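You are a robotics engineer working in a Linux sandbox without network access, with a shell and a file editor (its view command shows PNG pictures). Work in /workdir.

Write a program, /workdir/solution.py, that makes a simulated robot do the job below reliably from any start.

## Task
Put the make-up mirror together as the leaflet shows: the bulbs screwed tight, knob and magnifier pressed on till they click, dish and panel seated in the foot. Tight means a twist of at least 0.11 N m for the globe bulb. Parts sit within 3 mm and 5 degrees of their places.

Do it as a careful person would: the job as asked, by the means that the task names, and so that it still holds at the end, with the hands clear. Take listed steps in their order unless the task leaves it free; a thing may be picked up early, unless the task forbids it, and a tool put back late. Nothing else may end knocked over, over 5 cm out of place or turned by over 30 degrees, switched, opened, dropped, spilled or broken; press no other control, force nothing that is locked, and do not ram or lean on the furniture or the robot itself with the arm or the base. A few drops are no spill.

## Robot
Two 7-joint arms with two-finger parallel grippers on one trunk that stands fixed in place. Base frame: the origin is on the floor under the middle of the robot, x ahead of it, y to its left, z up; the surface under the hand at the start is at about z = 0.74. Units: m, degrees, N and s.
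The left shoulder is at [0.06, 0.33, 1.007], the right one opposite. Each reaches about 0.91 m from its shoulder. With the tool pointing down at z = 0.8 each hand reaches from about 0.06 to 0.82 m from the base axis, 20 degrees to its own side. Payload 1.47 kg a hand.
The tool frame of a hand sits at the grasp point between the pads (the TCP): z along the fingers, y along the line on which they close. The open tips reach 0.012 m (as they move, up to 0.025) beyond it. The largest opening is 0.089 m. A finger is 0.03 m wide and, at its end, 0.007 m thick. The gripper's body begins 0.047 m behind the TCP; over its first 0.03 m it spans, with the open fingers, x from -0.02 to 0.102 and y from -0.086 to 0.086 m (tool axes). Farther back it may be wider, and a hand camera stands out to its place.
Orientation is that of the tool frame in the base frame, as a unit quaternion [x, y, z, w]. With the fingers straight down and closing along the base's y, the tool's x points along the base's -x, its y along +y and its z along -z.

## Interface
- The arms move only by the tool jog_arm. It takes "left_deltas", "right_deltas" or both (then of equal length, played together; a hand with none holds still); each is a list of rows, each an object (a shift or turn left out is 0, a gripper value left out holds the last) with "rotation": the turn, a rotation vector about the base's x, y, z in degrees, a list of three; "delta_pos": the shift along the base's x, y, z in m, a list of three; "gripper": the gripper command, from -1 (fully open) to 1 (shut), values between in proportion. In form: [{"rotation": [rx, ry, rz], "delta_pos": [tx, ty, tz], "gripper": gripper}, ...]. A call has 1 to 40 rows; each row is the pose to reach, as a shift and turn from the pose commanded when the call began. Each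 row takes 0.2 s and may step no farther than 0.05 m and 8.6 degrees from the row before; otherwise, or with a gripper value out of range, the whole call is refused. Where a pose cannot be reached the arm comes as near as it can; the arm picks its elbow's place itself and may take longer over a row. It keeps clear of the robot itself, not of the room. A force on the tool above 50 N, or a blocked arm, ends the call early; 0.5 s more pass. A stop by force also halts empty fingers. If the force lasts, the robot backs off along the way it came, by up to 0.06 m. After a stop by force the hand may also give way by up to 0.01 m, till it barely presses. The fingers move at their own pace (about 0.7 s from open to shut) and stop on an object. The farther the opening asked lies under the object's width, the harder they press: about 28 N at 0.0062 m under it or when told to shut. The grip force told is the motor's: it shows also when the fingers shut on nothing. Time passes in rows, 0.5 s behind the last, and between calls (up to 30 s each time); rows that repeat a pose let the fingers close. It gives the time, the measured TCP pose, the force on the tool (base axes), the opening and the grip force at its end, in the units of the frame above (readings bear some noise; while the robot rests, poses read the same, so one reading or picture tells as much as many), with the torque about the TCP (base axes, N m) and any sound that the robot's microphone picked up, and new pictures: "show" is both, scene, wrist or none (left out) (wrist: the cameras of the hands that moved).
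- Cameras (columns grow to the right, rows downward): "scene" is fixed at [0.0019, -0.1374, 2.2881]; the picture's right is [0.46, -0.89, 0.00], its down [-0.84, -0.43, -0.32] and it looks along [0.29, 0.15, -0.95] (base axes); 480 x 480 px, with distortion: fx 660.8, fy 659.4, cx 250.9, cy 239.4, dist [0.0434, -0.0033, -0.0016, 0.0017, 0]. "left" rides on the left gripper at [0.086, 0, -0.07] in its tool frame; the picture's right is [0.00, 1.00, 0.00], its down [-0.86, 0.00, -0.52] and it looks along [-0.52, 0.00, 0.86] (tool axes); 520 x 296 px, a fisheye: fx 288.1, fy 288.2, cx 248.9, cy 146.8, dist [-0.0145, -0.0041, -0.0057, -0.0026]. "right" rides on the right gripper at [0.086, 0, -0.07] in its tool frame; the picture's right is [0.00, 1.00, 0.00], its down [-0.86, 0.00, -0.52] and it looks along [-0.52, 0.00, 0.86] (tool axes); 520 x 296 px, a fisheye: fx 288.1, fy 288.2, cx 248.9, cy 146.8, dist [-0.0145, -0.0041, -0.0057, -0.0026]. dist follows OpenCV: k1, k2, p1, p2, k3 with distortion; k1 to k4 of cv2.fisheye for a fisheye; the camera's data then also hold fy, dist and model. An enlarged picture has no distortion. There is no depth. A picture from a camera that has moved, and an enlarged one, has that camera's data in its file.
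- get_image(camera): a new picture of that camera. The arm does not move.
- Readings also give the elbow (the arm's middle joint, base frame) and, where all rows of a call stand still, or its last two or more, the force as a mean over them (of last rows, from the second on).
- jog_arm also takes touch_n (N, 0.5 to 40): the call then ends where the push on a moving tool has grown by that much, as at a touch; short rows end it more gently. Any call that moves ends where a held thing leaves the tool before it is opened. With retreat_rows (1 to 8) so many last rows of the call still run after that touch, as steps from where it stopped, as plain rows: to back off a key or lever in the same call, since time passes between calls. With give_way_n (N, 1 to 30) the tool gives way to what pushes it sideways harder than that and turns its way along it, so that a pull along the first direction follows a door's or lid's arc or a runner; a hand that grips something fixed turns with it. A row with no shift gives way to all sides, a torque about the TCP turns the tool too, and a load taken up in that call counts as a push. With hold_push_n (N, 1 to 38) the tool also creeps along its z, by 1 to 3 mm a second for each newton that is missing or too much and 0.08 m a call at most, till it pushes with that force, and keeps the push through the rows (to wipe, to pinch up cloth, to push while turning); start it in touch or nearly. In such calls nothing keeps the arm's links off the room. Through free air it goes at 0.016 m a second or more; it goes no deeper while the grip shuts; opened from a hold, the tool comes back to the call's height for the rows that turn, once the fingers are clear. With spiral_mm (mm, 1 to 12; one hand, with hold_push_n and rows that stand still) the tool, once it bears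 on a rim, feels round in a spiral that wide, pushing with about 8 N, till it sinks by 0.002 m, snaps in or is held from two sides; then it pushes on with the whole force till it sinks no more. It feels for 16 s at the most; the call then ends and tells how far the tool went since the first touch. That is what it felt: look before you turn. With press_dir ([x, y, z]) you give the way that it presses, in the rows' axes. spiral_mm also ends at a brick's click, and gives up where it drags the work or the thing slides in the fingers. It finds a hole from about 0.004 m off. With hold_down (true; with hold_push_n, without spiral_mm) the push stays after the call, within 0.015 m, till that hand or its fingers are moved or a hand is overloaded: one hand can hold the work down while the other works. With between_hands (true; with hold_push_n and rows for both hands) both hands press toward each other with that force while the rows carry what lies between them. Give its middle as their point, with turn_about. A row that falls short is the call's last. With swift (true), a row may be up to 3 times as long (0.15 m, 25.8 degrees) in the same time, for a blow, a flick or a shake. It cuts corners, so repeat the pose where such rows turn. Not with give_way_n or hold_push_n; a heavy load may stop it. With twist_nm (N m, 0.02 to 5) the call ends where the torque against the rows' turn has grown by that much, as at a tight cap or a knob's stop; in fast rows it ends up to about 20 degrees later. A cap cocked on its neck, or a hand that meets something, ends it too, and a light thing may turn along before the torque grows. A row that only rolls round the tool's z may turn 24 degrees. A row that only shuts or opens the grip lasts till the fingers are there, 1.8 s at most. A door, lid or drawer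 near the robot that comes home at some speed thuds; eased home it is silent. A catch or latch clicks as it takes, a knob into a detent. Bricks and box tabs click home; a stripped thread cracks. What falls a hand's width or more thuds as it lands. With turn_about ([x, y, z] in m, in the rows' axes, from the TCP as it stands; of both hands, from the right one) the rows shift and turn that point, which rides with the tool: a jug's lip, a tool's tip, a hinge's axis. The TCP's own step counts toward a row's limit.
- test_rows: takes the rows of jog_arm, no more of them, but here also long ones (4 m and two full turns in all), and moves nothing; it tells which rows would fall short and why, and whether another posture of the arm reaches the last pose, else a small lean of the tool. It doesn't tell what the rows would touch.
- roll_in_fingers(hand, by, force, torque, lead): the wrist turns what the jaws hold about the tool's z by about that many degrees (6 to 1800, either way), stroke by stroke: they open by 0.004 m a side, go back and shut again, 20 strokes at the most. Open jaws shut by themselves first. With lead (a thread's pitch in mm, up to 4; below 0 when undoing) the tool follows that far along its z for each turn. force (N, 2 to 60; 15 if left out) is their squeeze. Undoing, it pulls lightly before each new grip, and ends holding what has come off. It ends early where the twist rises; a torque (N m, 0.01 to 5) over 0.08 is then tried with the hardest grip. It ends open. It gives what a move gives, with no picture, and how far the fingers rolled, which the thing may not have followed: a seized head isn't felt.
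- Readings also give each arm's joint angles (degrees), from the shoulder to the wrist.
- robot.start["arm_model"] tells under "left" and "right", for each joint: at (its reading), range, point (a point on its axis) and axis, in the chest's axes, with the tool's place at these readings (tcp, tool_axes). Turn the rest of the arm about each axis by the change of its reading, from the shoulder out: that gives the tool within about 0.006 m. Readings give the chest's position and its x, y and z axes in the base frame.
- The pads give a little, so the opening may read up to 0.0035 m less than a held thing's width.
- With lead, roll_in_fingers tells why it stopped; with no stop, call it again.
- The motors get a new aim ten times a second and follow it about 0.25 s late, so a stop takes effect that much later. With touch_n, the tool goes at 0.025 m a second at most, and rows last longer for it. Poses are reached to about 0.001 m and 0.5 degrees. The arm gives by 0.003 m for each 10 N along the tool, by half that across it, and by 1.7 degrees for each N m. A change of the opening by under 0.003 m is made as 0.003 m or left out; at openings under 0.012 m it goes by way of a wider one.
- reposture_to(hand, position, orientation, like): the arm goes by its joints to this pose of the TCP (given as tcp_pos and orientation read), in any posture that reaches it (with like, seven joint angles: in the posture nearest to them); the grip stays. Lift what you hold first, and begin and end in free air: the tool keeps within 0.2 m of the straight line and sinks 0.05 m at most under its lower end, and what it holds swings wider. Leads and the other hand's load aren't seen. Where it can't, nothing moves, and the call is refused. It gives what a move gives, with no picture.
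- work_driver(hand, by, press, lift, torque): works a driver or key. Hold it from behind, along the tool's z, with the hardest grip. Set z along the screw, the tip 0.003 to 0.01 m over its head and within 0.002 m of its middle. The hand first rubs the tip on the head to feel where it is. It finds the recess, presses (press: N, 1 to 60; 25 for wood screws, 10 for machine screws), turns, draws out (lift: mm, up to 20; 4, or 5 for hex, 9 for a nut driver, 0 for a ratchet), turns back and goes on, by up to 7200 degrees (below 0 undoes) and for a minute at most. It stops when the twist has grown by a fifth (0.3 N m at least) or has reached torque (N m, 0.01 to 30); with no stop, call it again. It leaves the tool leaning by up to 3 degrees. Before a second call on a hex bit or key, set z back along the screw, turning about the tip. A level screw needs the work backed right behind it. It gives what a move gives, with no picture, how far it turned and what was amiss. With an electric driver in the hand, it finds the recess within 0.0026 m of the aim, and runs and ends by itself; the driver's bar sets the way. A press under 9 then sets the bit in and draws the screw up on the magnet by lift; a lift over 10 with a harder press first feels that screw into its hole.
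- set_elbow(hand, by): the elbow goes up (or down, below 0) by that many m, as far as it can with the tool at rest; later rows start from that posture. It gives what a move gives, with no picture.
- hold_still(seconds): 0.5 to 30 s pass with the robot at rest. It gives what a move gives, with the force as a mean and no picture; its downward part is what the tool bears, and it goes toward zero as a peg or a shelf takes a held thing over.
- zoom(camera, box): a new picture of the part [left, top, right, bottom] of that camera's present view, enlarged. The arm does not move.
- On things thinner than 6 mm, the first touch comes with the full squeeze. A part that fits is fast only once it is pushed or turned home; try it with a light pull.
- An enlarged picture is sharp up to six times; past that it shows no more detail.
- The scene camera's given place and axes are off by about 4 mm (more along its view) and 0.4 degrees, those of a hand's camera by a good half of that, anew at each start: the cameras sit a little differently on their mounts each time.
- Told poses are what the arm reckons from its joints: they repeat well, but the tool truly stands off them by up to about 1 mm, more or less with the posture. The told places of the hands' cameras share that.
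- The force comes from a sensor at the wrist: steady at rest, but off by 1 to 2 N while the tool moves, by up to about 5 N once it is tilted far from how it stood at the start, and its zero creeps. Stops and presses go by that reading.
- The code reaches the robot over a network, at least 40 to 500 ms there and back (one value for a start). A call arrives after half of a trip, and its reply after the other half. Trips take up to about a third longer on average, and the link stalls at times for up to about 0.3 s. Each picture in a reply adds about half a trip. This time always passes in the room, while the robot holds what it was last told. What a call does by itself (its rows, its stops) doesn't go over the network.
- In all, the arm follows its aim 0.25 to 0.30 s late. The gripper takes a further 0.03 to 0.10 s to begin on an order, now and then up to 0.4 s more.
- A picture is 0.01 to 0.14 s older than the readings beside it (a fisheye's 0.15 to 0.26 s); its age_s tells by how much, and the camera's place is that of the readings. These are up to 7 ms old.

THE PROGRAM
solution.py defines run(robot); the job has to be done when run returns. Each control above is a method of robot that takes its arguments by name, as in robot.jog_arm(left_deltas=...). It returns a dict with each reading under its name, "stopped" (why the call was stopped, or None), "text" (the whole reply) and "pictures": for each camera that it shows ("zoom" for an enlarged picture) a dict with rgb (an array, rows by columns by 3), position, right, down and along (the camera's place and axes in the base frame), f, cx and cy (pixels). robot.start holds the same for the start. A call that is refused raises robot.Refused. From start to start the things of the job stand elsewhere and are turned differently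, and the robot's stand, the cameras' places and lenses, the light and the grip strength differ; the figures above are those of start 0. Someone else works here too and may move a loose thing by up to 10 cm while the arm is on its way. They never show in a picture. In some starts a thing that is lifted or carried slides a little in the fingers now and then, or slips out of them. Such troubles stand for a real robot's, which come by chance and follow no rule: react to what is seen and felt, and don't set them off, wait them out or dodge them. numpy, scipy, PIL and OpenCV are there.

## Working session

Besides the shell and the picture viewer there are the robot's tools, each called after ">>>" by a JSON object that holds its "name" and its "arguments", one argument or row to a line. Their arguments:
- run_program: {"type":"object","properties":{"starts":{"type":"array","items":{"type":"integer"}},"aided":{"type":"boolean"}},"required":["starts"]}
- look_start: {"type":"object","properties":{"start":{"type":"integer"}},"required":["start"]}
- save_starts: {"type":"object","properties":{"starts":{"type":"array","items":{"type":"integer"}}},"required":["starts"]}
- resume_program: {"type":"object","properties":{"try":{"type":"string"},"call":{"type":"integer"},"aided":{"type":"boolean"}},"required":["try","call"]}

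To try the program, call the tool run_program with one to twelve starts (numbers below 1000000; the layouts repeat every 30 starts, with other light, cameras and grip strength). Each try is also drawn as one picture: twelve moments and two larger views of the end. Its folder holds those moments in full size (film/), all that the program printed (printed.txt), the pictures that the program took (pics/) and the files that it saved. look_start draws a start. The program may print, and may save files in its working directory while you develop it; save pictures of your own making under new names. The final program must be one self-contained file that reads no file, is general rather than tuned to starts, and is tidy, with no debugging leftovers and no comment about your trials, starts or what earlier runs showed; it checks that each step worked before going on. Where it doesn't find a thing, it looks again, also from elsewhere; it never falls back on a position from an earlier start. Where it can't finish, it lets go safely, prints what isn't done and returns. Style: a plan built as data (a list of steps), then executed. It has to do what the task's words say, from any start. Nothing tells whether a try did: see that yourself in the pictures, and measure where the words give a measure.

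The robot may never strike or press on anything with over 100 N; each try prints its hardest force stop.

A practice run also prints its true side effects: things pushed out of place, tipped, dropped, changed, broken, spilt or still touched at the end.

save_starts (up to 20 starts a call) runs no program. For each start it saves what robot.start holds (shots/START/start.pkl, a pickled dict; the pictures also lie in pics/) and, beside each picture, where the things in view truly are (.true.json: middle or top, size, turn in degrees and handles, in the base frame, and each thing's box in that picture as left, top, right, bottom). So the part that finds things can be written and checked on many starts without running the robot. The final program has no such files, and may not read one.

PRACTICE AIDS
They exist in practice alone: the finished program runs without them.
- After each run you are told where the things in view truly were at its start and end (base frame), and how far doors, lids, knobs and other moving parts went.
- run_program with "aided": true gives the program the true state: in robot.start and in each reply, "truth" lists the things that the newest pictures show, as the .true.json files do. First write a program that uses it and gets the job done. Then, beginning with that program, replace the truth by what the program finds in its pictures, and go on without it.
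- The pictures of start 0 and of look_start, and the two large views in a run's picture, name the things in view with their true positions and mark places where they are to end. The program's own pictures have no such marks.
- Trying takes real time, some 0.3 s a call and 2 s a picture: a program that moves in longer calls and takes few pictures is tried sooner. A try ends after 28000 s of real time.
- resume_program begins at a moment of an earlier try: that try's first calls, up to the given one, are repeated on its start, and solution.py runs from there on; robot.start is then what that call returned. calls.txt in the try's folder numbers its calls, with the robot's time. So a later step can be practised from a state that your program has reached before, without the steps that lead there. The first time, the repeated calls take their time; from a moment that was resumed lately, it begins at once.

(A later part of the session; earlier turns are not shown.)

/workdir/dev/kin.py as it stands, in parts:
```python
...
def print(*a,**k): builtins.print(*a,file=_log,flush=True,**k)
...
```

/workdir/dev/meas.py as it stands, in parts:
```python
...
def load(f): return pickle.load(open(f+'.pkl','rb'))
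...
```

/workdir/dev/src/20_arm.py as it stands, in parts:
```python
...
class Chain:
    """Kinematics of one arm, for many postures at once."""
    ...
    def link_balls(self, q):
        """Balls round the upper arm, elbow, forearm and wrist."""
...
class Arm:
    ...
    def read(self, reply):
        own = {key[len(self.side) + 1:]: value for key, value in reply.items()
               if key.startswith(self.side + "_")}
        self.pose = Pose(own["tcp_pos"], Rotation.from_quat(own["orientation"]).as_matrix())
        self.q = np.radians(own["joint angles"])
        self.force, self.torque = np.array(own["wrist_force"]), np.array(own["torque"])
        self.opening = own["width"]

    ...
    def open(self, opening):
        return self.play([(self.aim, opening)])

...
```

```bash
cd /workdir; ls; ls dev dev/src runs; cat dev/build.sh; cat dev/src/10_geometry.py
```

```text
dev
pics
runs
shots
solution.py
start0
dev:
base.py
build.sh
ik1.py
kin.py
last.sh
lay.py
leaf.png
m.png
m1.py
m2.png
m2.py
m3.py
m4.py
m5.py
m6.py
meas.py
mont.py
sheet.py
sheet0.png
sheet12.png
src
t1.py
x_collect.py
z.png

dev/src:
10_geometry.py
20_arm.py
30_view.py

runs:
002_start1
003_start0
004_start0
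005_start0
006_start0
007_start0
008_start0
009_start0
010_start0
011_start0
012_start0
013_start0
014_start0
015_start0
#!/bin/sh
# usage: build.sh [extra dev files...]
cd /workdir/dev; cat src/*.py "$@" > /workdir/solution.py
"""Puts the lighted make-up mirror together in the order of its leaflet.

The hand cameras find every part by fitting its outline to the edges in their pictures; the
parts are looked at again just before each grasp and each fit. Lengths are in m, angles in
degrees (joint angles in radians), forces in N.
"""
import heapq

import cv2
import numpy as np
from scipy.ndimage import map_coordinates, maximum_filter
from scipy.optimize import least_squares
from scipy.spatial.transform import Rotation

X, Y, Z = np.eye(3)


class Trouble(Exception):
    """A step did not work; it may be tried again."""


# ------------------------------------------------------------------------------- geometry

def unit(v):
    v = np.asarray(v, float)
    return v / np.linalg.norm(v, axis=-1, keepdims=True)


def distance(a, b):
    return float(np.linalg.norm(np.subtract(a, b)))


def angle_between(a, b):
    return float(np.degrees(np.arccos(np.clip(unit(a) @ unit(b), -1, 1))))


def turn(axis, degrees):
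    return Rotation.from_rotvec(unit(axis) * degrees, degrees=True).as_matrix()


def heading(azimuth, elevation=0.0):
    a, e = np.radians([azimuth, elevation])
    return np.array([np.cos(a) * np.cos(e), np.sin(a) * np.cos(e), np.sin(e)])


def azimuth_of(v):
    return float(np.degrees(np.arctan2(v[1], v[0])))


def axes(z, x):
    """The orientation with this z axis and with its x axis as near to x as can be."""
    z = unit(z)
    x = unit(x - z * (z @ x))
    return np.column_stack([x, np.cross(z, x), z])


class Pose:
    """A place and an orientation. Called with points, it takes them out of its own frame."""

    def __init__(self, p=(0, 0, 0), R=np.eye(3)):
        self.p, self.R = np.array(p, float), np.array(R, float)
        self.x, self.y, self.z = self.R.T

    def __call__(self, points):
        return np.asarray(points, float) @ self.R.T + self.p

    def __matmul__(self, other):
        return Pose(self(other.p), self.R @ other.R)

    def inv(self):
        return Pose(-self.p @ self.R, self.R.T)

    def shifted(self, by):
        return Pose(self.p + by, self.R)

    def turned(self, axis, degrees, about):
        R = turn(axis, degrees)
        return Pose(about + R @ (self.p - about), R @ self.R)

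    def nudged(self, six):
        """Shifted by six[:3] and turned by the rotation vector six[3:] (rad), in its own axes."""
        return self @ Pose(six[:3], Rotation.from_rotvec(six[3:]).as_matrix())

    def turn_to(self, other):
        return Rotation.from_matrix(other.R @ self.R.T).as_rotvec(degrees=True)

    def toward(self, other, share):
        R = Rotation.from_rotvec(self.turn_to(other) * share, degrees=True).as_matrix()
        return Pose(self.p + share * (other.p - self.p), R @ self.R)


def flat(p, azimuth):
    return Pose(p, turn(Z, azimuth))


class Solid:
    """A box, or a cylinder round its z axis, grown by a radius."""

    def __init__(self, pose, half=(0, 0, 0), grown=0.0, cylinder=False):
        self.pose, self.half, self.grown, self.cylinder = pose, np.array(half), grown, cylinder
        self.reach = np.abs(pose.R) @ self.half + grown

    def distance(self, points):
        d = np.abs((points - self.pose.p) @ self.pose.R)
        if self.cylinder:
            d = np.column_stack([np.hypot(d[:, 0], d[:, 1]), d[:, 2]]) - self.half[1:]
        else:
            d = d - self.half
        outside = np.linalg.norm(np.maximum(d, 0), axis=1)
        return outside + np.minimum(d.max(axis=1), 0) - self.grown


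def block(pose, xs, ys, zs):
    low, high = np.array([xs, ys, zs]).T
    return Solid(pose @ Pose((low + high) / 2), (high - low) / 2)


def drum(pose, radius, low, high):
    middle = pose @ Pose([0, 0, (low + high) / 2])
    return Solid(middle, (radius, radius, (high - low) / 2), cylinder=True)


def gap(balls, solids, most=0.1):
    """The least distance between balls (rows of x, y, z, radius) and solids."""
    points, radii = balls[:, :3], balls[:, 3]
    low, high = (points - radii[:, None]).min(axis=0), (points + radii[:, None]).max(axis=0)
    for solid in solids:
        middle = solid.pose.p
        if np.maximum(low - middle - solid.reach, middle - solid.reach - high).max() < most:
            most = min(most, float((solid.distance(points) - radii).min()))
    return most


def balls_at(points, radius=0.0):
    points = np.atleast_2d(points)
    return np.column_stack([points, np.broadcast_to(radius, len(points))])


def carried(pose, balls):
    return balls_at(pose(balls[:, :3]), balls[:, 3])


def lattice(xs, ys, zs):
    return np.stack(np.meshgrid(xs, ys, zs, indexing="ij"), axis=-1).reshape(-1, 3)
```

```bash
cd /workdir; cat dev/src/20_arm.py dev/src/30_view.py dev/x_collect.py; ls runs/015_start0; cat runs/015_start0/printed.txt runs/015_start0/calls.txt
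```

```text
# ------------------------------------------------------------------------- the robot's body

FULL_OPENING = 0.089
CAMERA_ON_TOOL = Pose([0.086, 0, -0.07], axes([-0.516, 0, 0.8565], Y))


def fingertip(opening):
    """How far the fingertips reach beyond the TCP; they swing on links."""
    return np.sqrt(0.057 ** 2 - (opening / 2 - 0.008) ** 2) - 0.0315


def finger_points(opening):
    """Points on the finger of the tool's +y side: pad, rib, pivots and knuckle."""
    y, z = opening / 2, fingertip(opening)
    across = np.linspace(-0.0155, 0.0155, 5)
    knuckle = np.interp(opening, [0, 0.033, FULL_OPENING], [0.052, 0.068, 0.087])
    behind = np.interp(opening, [0, 0.033, FULL_OPENING], [0.038, 0.045, 0.068])
    return np.vstack([
        lattice(across, [y, y + 0.007], z - np.linspace(0, 0.04, 5)),
        lattice([-0.008, 0.008], [y + 0.0135], z - np.linspace(0.01, 0.04, 4)),
        lattice([-0.014, 0.014], [y + 0.018], [z - 0.045]),
        lattice([-0.011, 0.011], [y + 0.025], [z - 0.052]),
        lattice([-0.011, 0.011], [y + 0.033], [z - 0.06]),
        lattice([-0.007, 0.007], [knuckle], [-behind, -behind - 0.006])])


PALM = np.vstack([
    balls_at(lattice([-0.012, 0.012], np.linspace(-0.042, 0.042, 6), [-0.057, -0.075]), 0.012),
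    balls_at(lattice([0], np.linspace(-0.022, 0.022, 3), [-0.095, -0.12]), 0.031),
    balls_at(lattice([0], [0], np.linspace(-0.14, -0.26, 7)), 0.043),
    balls_at(lattice([-0.052], [-0.017, 0, 0.017], [-0.086, -0.101, -0.116]), 0.006),
    balls_at([[0.093, 0, -0.083], [0.07, 0, -0.097], [0.05, 0, -0.11]], [0.023, 0.009, 0.009])])


def hand_balls(opening):
    finger = finger_points(opening)
    return np.vstack([balls_at(finger), balls_at(finger * [1, -1, 1]), PALM])


class Chain:
    """Kinematics of one arm, for many postures at once."""

    def __init__(self, start, side):
        model = start["arm_model"][side]
        chest = Pose(start["chest position"], np.transpose(start["chest axes"]))
        self.zero = np.radians(model["at"])
        self.low, self.high = np.radians(model["range"]).T
        self.points = chest(model["point"])
        self.axes = unit(np.array(model["axis"]) @ chest.R.T)
        self.tool = chest @ Pose(model["tcp"], axes(model["tool_axes"][2], model["tool_axes"][0]))
        self.cross = np.array([np.cross(np.eye(3), axis) for axis in self.axes])

    def forward(self, q):
        """Tool places, tool orientations, joint places and joint axes."""
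        d = (np.atleast_2d(q) - self.zero)[..., None, None]
        turns = np.eye(3) + np.sin(d) * self.cross + (1 - np.cos(d)) * (self.cross @ self.cross)
        R, shift = np.tile(np.eye(3), (len(d), 1, 1)), np.zeros((len(d), 3))
        points, directions = np.empty((2, len(d), 7, 3))
        for i in range(7):
            points[:, i], directions[:, i] = R @ self.points[i] + shift, R @ self.axes[i]
            R = R @ turns[:, i]
            shift = points[:, i] - R @ self.points[i]
        return R @ self.tool.p + shift, R @ self.tool.R, points, directions

    def pose(self, q):
        p, R = self.forward(q)[:2]
        return Pose(p[0], R[0])

    def solve(self, pose, seeds, rounds=25):
        """Postures that reach the pose, each with the third joint of its seed; which do."""
        q = np.array(seeds, float)
        for _ in range(rounds):
            p, R, points, directions = self.forward(q)
            spin = Rotation.from_matrix(pose.R @ R.transpose(0, 2, 1)).as_rotvec()
            error = np.hstack([pose.p - p, 0.3 * spin])
            size = np.linalg.norm(error, axis=1)
            if size.max() < 1e-4:
                break
            J = np.concatenate([np.cross(directions, p[:, None] - points), 0.3 * directions], 2)
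            J[:, 2] = 0
            damping = (1e-6 + 0.01 * size)[:, None, None] * np.eye(6)
            normal = J.transpose(0, 2, 1) @ J + damping
            step = (J @ np.linalg.solve(normal, error[..., None]))[..., 0]
            q += step / np.maximum(1, np.abs(step).max(axis=1, keepdims=True) / 0.5)
        return q, size < 3e-4

    def slack(self, q):
        """Degrees left to the nearest end of a joint."""
        return np.degrees(np.minimum(q - self.low, self.high - q).min(axis=-1))

    def postures(self, pose):
        toward = pose.p - 0.25 * pose.z - self.points[0]
        swing = np.radians(azimuth_of(toward)) * np.sign(self.axes[0, 2])
        seeds = [[swing - third, 0.2, third, 2.0, fifth, sixth, 0]
                 for third in np.radians(np.arange(-60, 61, 15))
                 for fifth, sixth in ((0, 1.2), (1.8, 1.4), (-1.8, 1.4), (0, -0.8))]
        q, good = self.solve(pose, seeds)
        q[:, ::2] = (q[:, ::2] + np.pi) % (2 * np.pi) - np.pi
        q = q[good & (self.slack(q) > 4)]
        return q[np.unique(np.round(q, 1) + 0.0, axis=0, return_index=True)[1]]

    def link_balls(self, q):
        """Balls round the upper arm, elbow, forearm and wrist."""
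        _, _, points, directions = self.forward(q)
        shoulder, elbow, wrist = points[0, [1, 3, 5]]
        bend = wrist + directions[0, 4] * (directions[0, 4] @ (elbow - wrist))
        return np.vstack([
            balls_at(np.linspace(shoulder, elbow, 5)[1:], 0.065),
            balls_at(elbow + np.outer([-0.06, 0.06], directions[0, 3]), 0.06),
            balls_at(np.linspace(bend, wrist, 7), 0.05),
            balls_at(wrist + np.outer([-0.055, 0.055], directions[0, 5]), 0.045)])


class Arm:
    """One arm: its readings, its camera and its moves."""

    def __init__(self, robot, side, room):
        self.robot, self.side, self.room = robot, side, room
        self.chain = Chain(robot.start, side)
        self.lens = Pose()              # how the camera truly sits, against its told place
        self.load = np.empty((0, 4))    # balls round what the hand holds, in the tool frame
        self.other = None
        self.read(robot.start)
        self.aim = self.pose            # the pose last commanded

    def read(self, reply):
        own = {key[len(self.side) + 1:]: value for key, value in reply.items()
               if key.startswith(self.side + "_")}
        self.pose = Pose(own["tcp_pos"], Rotation.from_quat(own["orientation"]).as_matrix())
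        self.q = np.radians(own["joint angles"])
        self.force, self.torque = np.array(own["wrist_force"]), np.array(own["torque"])
        self.opening = own["width"]

    def call(self, control, **arguments):
        try:
            reply = getattr(self.robot, control)(**arguments)
        except self.robot.Refused as refusal:
            raise Trouble(f"{control} was refused: {refusal}") from None
        if self.side + "_tcp_pos" in reply:
            self.read(reply)
            self.other.read(reply)
        return reply

    def rest(self, seconds=0.5):
        return self.call("hold_still", seconds=seconds)

    # Straight moves.

    def play(self, rows, **options):
        """Plays rows of (pose, opening or None). Returns the reply of the last call."""
        for first in range(0, len(rows), 40):
            deltas = []
            for pose, opening in rows[first:first + 40]:
                deltas.append({"delta_pos": (pose.p - self.aim.p).tolist(),
                               "rotation": self.aim.turn_to(pose).tolist()})
                if opening is not None:
                    deltas[-1]["gripper"] = float(np.clip(1 - 2 * opening / FULL_OPENING, -1, 1))
            reply = self.call("jog_arm", **{self.side + "_deltas": deltas}, **options)
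            if "out of reach" in reply["text"]:
                self.aim = self.pose
                raise Trouble(f"the {self.side} hand fell short of a pose")
            if reply["stopped"]:
                self.aim = self.pose
                if not options:
                    raise Trouble(f"the {self.side} hand was stopped: {reply['stopped']}")
                break
            self.aim = pose
        return reply

    def line(self, goal, step=0.025, swing=7.0, opening=None, **options):
        """Goes straight to the goal, by at most step and swing in each row."""
        rows = max(1.0, distance(goal.p, self.aim.p) / step,
                   np.linalg.norm(self.aim.turn_to(goal)) / swing)
        shares = np.linspace(0, 1, int(np.ceil(rows)) + 1)[1:]
        return self.play([(self.aim.toward(goal, s), opening) for s in shares], **options)

    def shift(self, by, **options):
        return self.line(self.aim.shifted(by), **options)

    def settle_at(self, goal, **options):
        """Goes to the goal through free air and takes up what the servo leaves over."""
        self.aim = self.pose
        self.line(goal, **options)
        if distance(goal.p, self.pose.p) > 0.0005:
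            self.shift(goal.p - self.pose.p)
        self.aim = self.pose

    def touch(self, by, force):
        """Feels its way along a shift. Tells whether it met something."""
        return bool(self.shift(by, step=0.002, touch_n=force)["stopped"])

    def open(self, opening):
        return self.play([(self.aim, opening)])

    def grip(self, width):
        """Shuts the fingers and checks that they hold something of that width."""
        self.open(0)
        if not self.holds(width):
            raise Trouble(f"the fingers stopped at {self.opening:.4f} m, not at {width} m")

    def holds(self, width):
        return -0.004 < self.opening - width < 0.002

    # Moves through free air.

    def solids(self):
        """This arm as the other one has to keep clear of it."""
        shoulder = self.chain.points[0]
        hand = balls_at([[0, 0, 0.005], [0, 0.03, -0.06], [0, -0.03, -0.06], [0.09, 0, -0.085],
                         [-0.01, 0, -0.11], [0, 0, -0.17], [0, 0, -0.23]],
                        [0.02 + self.opening / 2, 0.035, 0.035, 0.025, 0.055, 0.048, 0.048])
        balls = np.vstack([self.chain.link_balls(self.q), carried(self.pose, hand)])
        return [Solid(Pose(ball[:3]), grown=ball[3]) for ball in balls] + [
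            Solid(Pose(shoulder - 0.2 * Z), (0, 0, 0.2), 0.07), Solid(Pose(shoulder), grown=0.11)]

    def obstacles(self, skip=()):
        return self.room.solids(skip) + self.other.solids()

    def link_gap(self, q, solids):
        own_column = Solid(Pose(self.chain.points[0] - 0.2 * Z), (0, 0, 0.2), 0.07)
        links = self.chain.link_balls(q)
        return min(gap(links, solids), gap(links[-5:], [own_column]))

    def posture(self, poses, skip=()):
        """The best posture at the first pose from which the arm can follow all the others."""
        track = [self.chain.postures(poses[0])]
        if not len(track[0]):
            return None
        good = np.ones(len(track[0]), bool)
        for pose in poses[1:]:
            q, solved = self.chain.solve(pose, track[-1])
            good &= solved & (self.chain.slack(q) > 4) & (np.abs(q - track[-1]).max(axis=1) < 1.2)
            track.append(q)
        solids, best = self.obstacles(skip), (np.inf, None)
        for way in np.stack(track, axis=1)[good]:
            room = min(self.link_gap(q, solids) for q in way[[0, len(way) // 2, -1]])
            elbow = self.chain.forward(way)[2][:, 3, 2].min()
            cost = (np.abs(way[0] - self.q) @ [0.4, 0.4, 0.3, 0.3, 0.3, 0.3, 0.1]
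                    + 60 * max(0.0, 0.06 - room) + 8 * max(0.0, 1.2 - elbow) + 0.5 * abs(way[0, 2])
                    + 0.08 * max(0.0, 15 - self.chain.slack(way[:, :6].mean(axis=0).tolist() + [0]))
                    + (len(poses) > 1) * 8 * max(0.0, 0.45 - np.abs(way[:, 5]).min()))
            if room > 0.01 and cost < best[0]:
                best = (cost, way[0])
        return best[1]

    def leg_is_clear(self, a, b, solids, hand, margin):
        count = 2 + int(np.abs(b - a).max() / 0.05)
        way = np.linspace(a, b, count)
        places, orientations = self.chain.forward(way)[:2]
        chord = np.linspace(places[0], places[-1], count)
        if (np.linalg.norm(places - chord, axis=1).max() > 0.16
                or places[:, 2].min() < min(places[0, 2], places[-1, 2]) - 0.035):
            return False
        for i in np.argsort(np.abs(np.arange(count) - count / 2)):
            if (gap(carried(Pose(places[i], orientations[i]), hand), solids, margin) < margin
                    or i % 2 and self.link_gap(way[i], solids) < 0.008):
                return False
        return True

    def route(self, goal, skip):
        """The shortest clear chain of postures to the goal posture, over raised stations."""
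        solids, hand = self.obstacles(skip), np.vstack([hand_balls(self.opening), self.load])
        ends = [gap(carried(self.chain.pose(q), hand), solids) for q in (self.q, goal)]
        margin = min(0.022, 0.8 * min(ends) - 0.001)
        if self.leg_is_clear(self.q, goal, solids, hand, margin):
            return [goal]
        stations = [self.q, goal]
        for share in (0, 0.25, 0.5, 0.75, 1):
            between = self.q + share * (goal - self.q)
            pose = self.chain.pose(between)
            home = unit((self.chain.points[0] + 0.25 * X - pose.p) * [1, 1, 0])
            for by in (0.05 * Z, 0.12 * Z, 0.22 * Z, -0.07 * pose.z, 0.06 * Z + 0.1 * home,
                       0.15 * Z + 0.18 * home, 0.1 * Z - 0.1 * X):
                q, solved = self.chain.solve(pose.shifted(by), [between])
                if solved[0] and self.chain.slack(q[0]) > 4:
                    stations.append(q[0])
        queue, reached = [(0.0, [0])], set()
        while queue:
            length, way = heapq.heappop(queue)
            if way[-1] in reached or len(way) > 1 and not self.leg_is_clear(
                    stations[way[-2]], stations[way[-1]], solids, hand, margin):
                continue
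            if way[-1] == 1:
                return [stations[i] for i in way[1:]]
            reached.add(way[-1])
            for i in set(range(len(stations))) - reached:
                leg = 0.4 + np.linalg.norm(stations[i] - stations[way[-1]])
                heapq.heappush(queue, (length + leg, way + [i]))
        raise Trouble(f"no clear way for the {self.side} arm")

    def travel(self, pose, q=None, skip=()):
        """Goes to the pose by the joints, round everything known to be in the room."""
        q = self.posture([pose], skip) if q is None else q
        if q is None:
            raise Trouble(f"a pose is out of the {self.side} arm's reach")
        for station in self.route(q, skip):
            goal = pose if station is q else self.chain.pose(station)
            reply = self.call("reposture_to", hand=self.side, position=goal.p.tolist(),
                              orientation=Rotation.from_matrix(goal.R).as_quat().tolist(),
                              like=np.degrees(station).tolist())
            self.aim = self.pose
            if reply["stopped"]:
                raise Trouble(f"the {self.side} arm was stopped: {reply['stopped']}")

    # The camera.

    def view(self, around=None):
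        """A picture of this hand's camera: all of it, or enlarged to hold these points."""
        if around is None:
            picture = self.call("get_image", camera=self.side)["pictures"][self.side]
            return View(picture, self)
        whole = self.robot.start["pictures"][self.side]
        height, width = whole["rgb"].shape[:2]
        pixels = project(whole, (self.pose @ CAMERA_ON_TOOL @ self.lens).inv()(around))
        low, high = pixels.min(axis=0), pixels.max(axis=0)
        half = np.minimum(max(44.0, (high - low).max() / 2), [width / 2, height / 2])
        middle = np.clip((low + high) / 2, half, [width, height] - half)
        box = np.round(np.concatenate([middle - half, middle + half])).astype(int).tolist()
        return View(self.call("zoom", camera=self.side, box=box)["pictures"]["zoom"], self)


# ------------------------------------------------------------------------------- pictures

def project(picture, local):
    """Pixels of points given in the camera's frame."""
    x, y, z = np.moveaxis(np.asarray(local), -1, 0)
    if picture.get("model") == "fisheye":
        r = np.maximum(np.hypot(x, y), 1e-9)
        t = np.arctan2(r, z)
        scale = t * np.polyval([*picture["dist"][3::-1], 1], t * t) / r
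    else:
        scale = 1 / np.maximum(z, 1e-6)
    return np.stack([picture["cx"] + picture["f"] * x * scale,
                     picture["cy"] + picture.get("fy", picture["f"]) * y * scale], axis=-1)


class View:
    """A picture of a hand camera, with where it was taken from."""

    def __init__(self, picture, arm):
        self.picture, self.tool, self.opening = picture, arm.pose, arm.opening
        self.told = Pose(picture["position"], axes(picture["along"], np.array(picture["right"])))
        self.camera = self.told @ arm.lens

import pickle
class Room0:
    def solids(self, skip=()):
        return [block(Pose(),(-.2,1.2),(-1,1),(0,.8)), block(Pose(),(-.2,1.2),(-1,-.5),(0,2)), block(Pose(),(.62,1),(-.25,.45),(0,1.0))]
def camera_at(p, along, up):
    return Pose(p, axes(along, np.cross(along, up))) @ CAMERA_ON_TOOL.inv()
def run(robot):
    room=Room0(); L,R=Arm(robot,'left',room),Arm(robot,'right',room); L.other,R.other=R,L
    out={}
    def keep(n,v): out[n]=dict(picture=v.picture,p=v.tool.p,R=v.tool.R,w=v.opening)
    def fingers(a,tag):
        a.rest()
        f=finger_points(a.opening)[:50]
        for s in (1,-1): keep(f'{a.side}_finger{tag}{s}',a.view(a.pose(f*[1,s,1])))
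    for a,views in ((R,[(.28,-.2,8),(.52,-.2,0),(.33,.08,12)]),(L,[(.33,.36,8),(.42,.25,35)])):
        for i,(x,y,t) in enumerate(views):
            if i==0 and a is L: R.travel(camera_at([.35,-.25,1.16],-Z,X))
            if i==2: L.travel(camera_at([.3,.45,1.16],-Z,X))
            a.travel(camera_at([x,y,1.16],heading(0,t-90),X)); a.rest()
            keep(f'{a.side}_{i}',a.view())
            print(a.side,i,np.degrees(a.q).round())
            if i==0:
                fingers(a,'a'); a.open(0.033); fingers(a,'b'); a.open(0); print('force',robot.hold_still(seconds=.5)[a.side+'_finger_force']); a.open(1)
    pickle.dump(out,open('data.pkl','wb'))
calls.txt
film
film.png
pics
printed.txt
solution.py
Traceback (most recent call last):
  File "solution.py", line 509, in run
    a.travel(camera_at([x,y,1.16],heading(0,t-90),X)); a.rest()
    ~~~~~~~~^^^^^^^^^^^^^^^^^^^^^^^^^^^^^^^^^^^^^^^^^
  File "solution.py", line 449, in travel
    raise Trouble(f"the {self.side} arm was stopped: {reply['stopped']}")
<run_path>.Trouble: the right arm was stopped: stopped (right hand): the arm was blocked (forearm on something outside); the commanded pose is now the measured one
1 3.8 s reposture_to
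```

View /workdir/runs/015_start0/film.png

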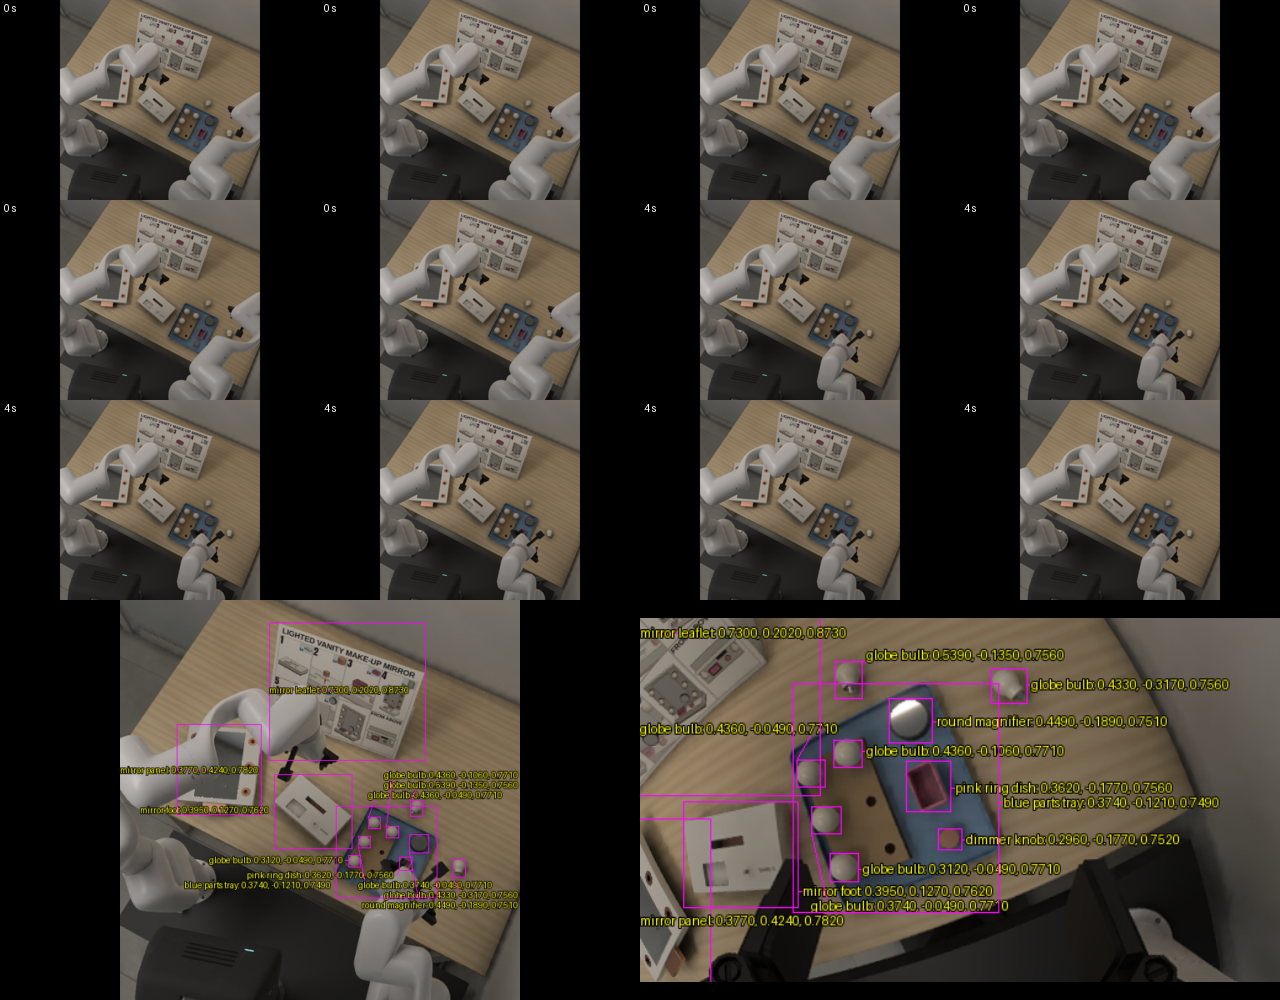

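View /workdir/start0/pics/000_scene.png

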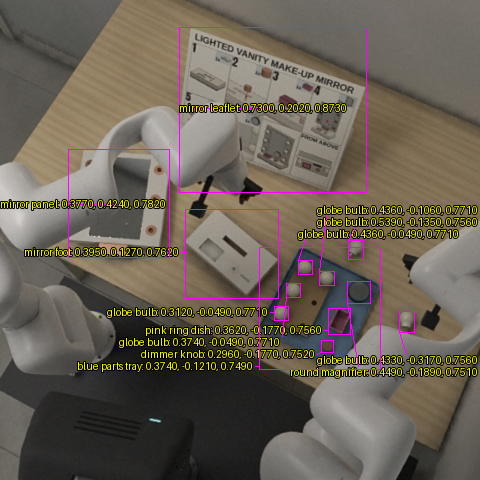

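```bash
cd /workdir; cat dev/mont.py; cat dev/lay.py | head -40; python3 - <<'E'
import pickle,numpy as np
s=pickle.load(open('shots/0/start.pkl','rb'))
print(s.keys())
print(s['arm_model'])
print({k:(v if k!='rgb' else v.shape) for k,v in s['pictures']['scene'].items()})
print({k:(v if k!='rgb' else v.shape) for k,v in s['pictures']['left'].items()})
for i in range(20):
    s=pickle.load(open(f'shots/{i}/start.pkl','rb'))
    print(i,s['right_joint angles'],s['right_elbow'],s['right_tcp_pos'],s['left_joint angles'],s['left_tcp_pos'],s['chest position'])
E
```

```text
import cv2,numpy as np,sys,glob,os
def mont(files,out,cols=4,size=None,flip=False):
    ims=[]
    for f in files:
        im=cv2.imread(f) if isinstance(f,str) else f
        if im is None: continue
        if flip: im=im[::-1,::-1].copy()
        if size: im=cv2.resize(im,(size,int(size*im.shape[0]/im.shape[1])),interpolation=cv2.INTER_AREA)
        if isinstance(f,str): cv2.putText(im,os.path.basename(f)[:-4],(4,16),0,0.55,(0,255,255),1)
        ims.append(im)
    H=max(i.shape[0] for i in ims);W=max(i.shape[1] for i in ims)
    ims=[cv2.copyMakeBorder(i,0,H-i.shape[0],0,W-i.shape[1],0) for i in ims]
    while len(ims)%cols: ims.append(ims[0]*0)
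    cv2.imwrite(out,np.vstack([np.hstack(ims[i:i+cols]) for i in range(0,len(ims),cols)]))
if __name__=='__main__':
    mont(sys.argv[3:],'/workdir/dev/m.png',int(sys.argv[1]),int(sys.argv[2]) or None)
import json,glob,pickle,numpy as np,cv2
def things(s):
    T={}
    for f in glob.glob('/workdir/shots/%d/pics/*.true.json'%s):
        for t in json.load(open(f))['things']: T[(t['name'],tuple(t['centre']))]=t
    return list(T.values())
if __name__=='__main__':
  ims=[]
  for s in range(20):
    im=np.full((440,330,3),255,np.uint8); sc=380
    px=lambda p:(int((0.6-p[1])*sc*1.0*330/440),int((1.0-p[0])*sc*330/440))
    for t in things(s):
        c=t['centre'];w,h=t['size'][:2];a=np.radians(t['yaw']);R=np.array([[np.cos(a),-np.sin(a)],[np.sin(a),np.cos(a)]])
        if 'bulb' in t['name']:
            cv2.circle(im,px(c),4,(0,0,255) if t['tilt']>5 else (0,150,0),-1)
            continue
        P=np.array([[-w,-h],[w,-h],[w,h],[-w,h]])/2@R.T+c[:2]
        cv2.polylines(im,[np.array([px(p) for p in P])],True,(0,0,0),1)
        if 'foot' in t['name']: cv2.line(im,px(c),px(c[:2]+R@[0,-.07]),(255,0,0),2)
    cv2.circle(im,px((.06,.33)),16,(99,99,99),1);cv2.circle(im,px((.06,-.33)),16,(99,99,99),1)
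    cv2.putText(im,str(s),(5,20),0,.7,(0,0,0),2); ims.append(im[:290])
    T={t['name']:t for t in things(s)}
    print(s,*['%s %s %d'%(k.split()[-1],T[k]['centre'][:2],T[k]['yaw']) for k in ('mirror foot','blue parts tray','foam mirror rest','mirror leaflet') if k in T])
  cv2.imwrite('/workdir/dev/m.png',np.vstack([np.hstack(ims[i:i+5]) for i in range(0,20,5)]))
  st=pickle.load(open('/workdir/shots/0/start.pkl','rb'))
  for h in('left','right'): print(st['arm_model'][h])
dict_keys(['stopped', 'text', 'clock', 'left_tcp_pos', 'left_orientation', 'left_wrist_force', 'left_torque', 'left_width', 'left_finger_force', 'left_joint angles', 'left_elbow', 'right_tcp_pos', 'right_orientation', 'right_wrist_force', 'right_torque', 'right_width', 'right_finger_force', 'right_joint angles', 'right_elbow', 'chest position', 'chest axes', 'pictures', 'arm_model'])
{'left': {'at': [40.23, -12.94, -13.62, 115.61, -3.05, 76.96, -152.25], 'range': [[-175.0, 175.0], [-116.0, 118.0], [-175.0, 175.0], [-3.0, 181.0], [-175.0, 175.0], [-95.0, 178.0], [-175.0, 175.0]], 'point': [[0.06, 0.33, 0.0], [0.06, 0.33, 0.0], [0.0099, 0.3724, 0.2856], [0.0558, 0.3497, 0.297], [0.3689, 0.1905, 0.2953], [0.3689, 0.1905, 0.2953], [0.4362, 0.1552, 0.1983]], 'axis': [[0.0, 0.0, -1.0], [0.6458, 0.7635, 0.0], [0.171, -0.1446, -0.9746], [0.4525, 0.8902, -0.0527], [-0.8632, 0.452, 0.2251], [0.4637, 0.886, -0.001], [-0.0001, 0.0011, 1.0]], 'slides': [False, False, False, False, False, False, False], 'tcp': [0.4362, 0.155, 0.0486], 'tool_axes': [[-1.0, -0.0022, -0.0001], [-0.0022, 1.0, -0.0011], [0.0001, -0.0011, -1.0]]}, 'right': {'at': [-52.88, -29.98, 43.87, 120.72, 20.47, 82.38, 164.1], 'range': [[-175.0, 175.0], [-116.0, 118.0], [-175.0, 175.0], [-3.0, 181.0], [-175.0, 175.0], [-95.0, 178.0], [-175.0, 175.0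]], 'point': [[0.06, -0.33, 0.0], [0.06, -0.33, 0.0], [-0.0284, -0.2133, 0.2538], [0.0204, -0.2175, 0.2727], [0.3636, -0.2872, 0.2992], [0.3636, -0.2872, 0.2992], [0.4366, -0.3081, 0.2021]], 'axis': [[0.0, 0.0, 1.0], [0.7973, 0.6036, 0.0], [-0.3016, 0.3984, 0.8662], [0.2125, 0.9138, -0.3462], [0.9531, -0.272, -0.1329], [0.2745, 0.9616, 0.0003], [-0.0002, 0.0004, -1.0]], 'slides': [False, False, False, False, False, False, False], 'tcp': [0.4366, -0.308, 0.0523], 'tool_axes': [[-1.0, 0.0006, 0.0002], [0.0006, 1.0, 0.0004], [-0.0002, 0.0004, -1.0]]}}
{'position': array([ 1.9000e-03, -1.3740e-01,  2.2881e+00]), 'right': array([ 0.4593, -0.8883,  0.    ]), 'down': array([-0.8411, -0.4348, -0.3218]), 'along': array([ 0.2858,  0.1478, -0.9468]), 'f': 660.8, 'cx': 250.9, 'cy': 239.4, 'fy': 659.4, 'dist': array([ 0.0434, -0.0033, -0.0016,  0.0017,  0.    ]), 'model': 'radial', 'age_s': 0.064, 'rgb': (480, 480, 3)}
{'position': array([0.35  , 0.1547, 1.1264]), 'right': array([-0.0016,  1.    , -0.0019]), 'down': array([0.8565, 0.0023, 0.5162]), 'along': array([ 0.5162, -0.0009, -0.8565]), 'f': 288.1, 'cx': 248.9, 'cy': 146.8, 'fy': 288.2, 'dist': array([-0.0145, -0.0041, -0.0057, -0.0026]), 'model': 'fisheye', 'age_s': 0.218, 'rgb': (296, 520, 3)}
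0 [-52.9, -30.0, 43.9, 120.7, 20.5, 82.4, 164.1] [0.0202, -0.2168, 1.28] [0.4366, -0.3081, 1.0593] [40.2, -12.9, -13.6, 115.6, -3.0, 77.0, -152.2] [0.4363, 0.1551, 1.0555] [0.0, 0.0, 1.0069]
1 [-54.7, -48.6, 41.8, 126.4, 30.1, 93.3, 157.8] [-0.024, -0.1509, 1.2301] [0.3748, -0.2716, 1.0698] [29.0, 2.1, 5.8, 109.8, -0.3, 68.0, -145.1] [0.4598, 0.0534, 0.9953] [-0.0002, -0.0002, 1.0071]
2 [20.2, -22.7, -2.3, 126.4, -0.9, 76.3, -161.7] [-0.0, -0.3541, 1.298] [0.4063, -0.2218, 1.045] [50.1, -16.1, -11.7, 115.3, -3.3, 80.6, -140.6] [0.38, 0.0944, 1.0761] [0.0001, -0.0001, 1.0069]
3 [20.2, -23.4, -2.8, 121.4, -1.1, 82.0, -162.2] [-0.0031, -0.356, 1.297] [0.4032, -0.2269, 1.0791] [27.2, -6.7, 1.7, 111.0, 0.2, 75.8, -151.1] [0.4488, 0.1138, 1.0483] [0.0001, 0.0, 1.0069]
4 [-87.4, -26.7, 71.4, 114.7, 26.1, 75.9, 155.2] [0.104, -0.2111, 1.2759] [0.5048, -0.358, 1.0137] [40.7, -8.2, -11.9, 116.9, -1.8, 71.0, -150.5] [0.4456, 0.1253, 1.0198] [0.0, 0.0001, 1.0069]
5 [-64.6, -20.3, 35.7, 115.4, 11.8, 81.6, 147.7] [0.061, -0.2609, 1.2968] [0.4292, -0.4757, 1.0745] [32.0, 12.3, 11.2, 88.4, -2.4, 79.6, -136.5] [0.4623, -0.0293, 1.0499] [-0.0, -0.0002, 1.0069]
6 [-65.2, -38.8, 52.8, 126.8, 30.3, 80.4, 155.0] [0.0309, -0.1679, 1.2547] [0.4337, -0.3123, 1.0185] [28.7, -0.6, 4.2, 111.6, 0.0, 69.0, -147.1] [0.4569, 0.0729, 1.0031] [-0.0001, 0.0001, 1.007]
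7 [-58.5, -48.3, 44.1, 120.9, 31.6, 96.8, 158.4] [-0.01, -0.1458, 1.2299] [0.3848, -0.2575, 1.0892] [38.7, -15.8, -14.7, 126.8, -4.3, 68.6, -153.9] [0.4267, 0.1792, 1.003] [-0.0, -0.0001, 1.0069]
8 [20.2, -24.0, -3.2, 122.0, -1.3, 82.0, -162.6] [-0.0061, -0.3571, 1.2959] [0.401, -0.2312, 1.0779] [32.5, -6.1, -3.4, 117.8, -0.4, 68.3, -150.7] [0.4483, 0.115, 1.0017] [0.0002, -0.0001, 1.0072]
9 [-56.1, -41.6, 35.1, 123.0, 22.5, 92.8, 152.8] [-0.0061, -0.178, 1.2551] [0.3767, -0.3416, 1.096] [34.1, 10.8, 7.7, 88.8, -1.4, 80.4, -138.0] [0.463, -0.0189, 1.0586] [0.0, 0.0, 1.007]
10 [-54.7, -49.2, 37.6, 125.3, 27.7, 96.4, 155.4] [-0.026, -0.153, 1.23] [0.3605, -0.2905, 1.0895] [39.8, -12.4, -1.4, 108.4, -0.3, 84.0, -141.5] [0.3844, 0.0743, 1.0986] [-0.0001, -0.0001, 1.007]
11 [-64.7, -37.2, 53.6, 124.8, 29.5, 80.8, 157.3] [0.0328, -0.1739, 1.2589] [0.44, -0.3023, 1.0243] [61.0, -22.5, -22.3, 120.1, -8.5, 81.0, -138.4] [0.3714, 0.1245, 1.0717] [0.0001, 0.0, 1.0069]
12 [19.9, -34.7, 4.0, 141.5, 2.3, 73.0, -157.7] [-0.0571, -0.3691, 1.278] [0.3356, -0.2026, 1.0059] [50.7, -17.1, -12.5, 113.7, -3.7, 83.0, -140.8] [0.3779, 0.1011, 1.0902] [0.0001, 0.0, 1.007]
13 [20.4, -26.9, -5.0, 125.6, -2.3, 81.3, -163.7] [-0.019, -0.3639, 1.292] [0.3912, -0.2478, 1.0692] [28.5, -4.2, 2.3, 107.6, 0.2, 76.5, -149.2] [0.4534, 0.095, 1.0518] [-0.0, 0.0001, 1.0071]
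14 [20.1, -26.8, -4.7, 127.3, -2.1, 79.5, -163.7] [-0.0181, -0.363, 1.2919] [0.3921, -0.246, 1.0587] [60.4, -19.6, -21.0, 115.3, -6.9, 83.1, -138.6] [0.3756, 0.11, 1.0885] [0.0, 0.0001, 1.0069]
15 [-47.6, -33.0, 41.1, 125.0, 21.2, 81.6, 165.4] [-0.0001, -0.2128, 1.2742] [0.419, -0.2937, 1.0492] [27.5, -3.9, 3.1, 114.6, 0.2, 69.2, -149.6] [0.4526, 0.0973, 1.0072] [0.0, -0.0, 1.0069]
16 [-56.9, -7.6, 40.6, 118.1, 5.3, 67.7, 161.3] [0.089, -0.3122, 1.3031] [0.4919, -0.4397, 0.9979] [32.8, -7.5, 8.2, 111.6, 1.1, 75.8, -139.2] [0.3897, 0.0367, 1.0488] [0.0001, -0.0001, 1.0071]
17 [32.7, -20.4, -11.6, 128.1, -4.3, 71.9, -157.0] [0.021, -0.3678, 1.3] [0.4145, -0.2063, 1.0199] [75.4, -14.6, -43.1, 112.7, -10.1, 78.3, -144.7] [0.4411, 0.1388, 1.058] [0.0001, 0.0001, 1.0069]
18 [-60.7, -16.4, 50.6, 120.8, 13.4, 70.2, 164.1] [0.0711, -0.2659, 1.2971] [0.4832, -0.3645, 1.0059] [35.4, -8.5, 5.1, 107.2, 0.7, 81.0, -140.0] [0.3896, 0.0441, 1.0828] [-0.0, -0.0002, 1.007]
19 [-64.9, -37.4, 53.7, 125.4, 29.8, 80.4, 156.9] [0.033, -0.1731, 1.259] [0.4391, -0.3042, 1.0205] [33.3, -8.2, 7.2, 107.4, 1.0, 80.7, -139.7] [0.3899, 0.043, 1.0783] [-0.0002, -0.0, 1.0072]
```

```bash
cd /workdir/dev; cat > ov.py <<'E'
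import pickle,numpy as np,cv2,glob,sys
exec(''.join(open(f).read() for f in sorted(glob.glob('/workdir/dev/src/[12]*.py'))))
ims=[]
for i in [0,2,5,12]:
    s=pickle.load(open(f'../shots/{i}/start.pkl','rb'))
    P=s['pictures']['scene']; im=cv2.resize(P['rgb'][...,::-1],None,fx=1.6,fy=1.6,interpolation=cv2.INTER_CUBIC)
    im=np.clip(im*1.5,0,255).astype(np.uint8)
    for side in('left','right'):
        c=Chain(s,side); B=c.link_balls(np.radians(s[side+'_joint angles']))
        l=(B[:,:3]-P['position'])@np.array([P['right'],P['down'],P['along']]).T
        K=np.array([[P['f'],0,P['cx']],[0,P['fy'],P['cy']],[0,0,1]])
        uv=cv2.projectPoints(l,np.zeros(3),np.zeros(3),K,P['dist'])[0][:,0]*1.6
        for (u,v),b,ll in zip(uv,B,l): cv2.circle(im,(int(u),int(v)),int(b[3]*P['f']/ll[2]*1.6),(0,0,255),1)
    ims.append(im)
cv2.imwrite('m.png',np.vstack([np.hstack(ims[:2]),np.hstack(ims[2:])]))
E
python3 ov.py
```

```text
(no output)
```

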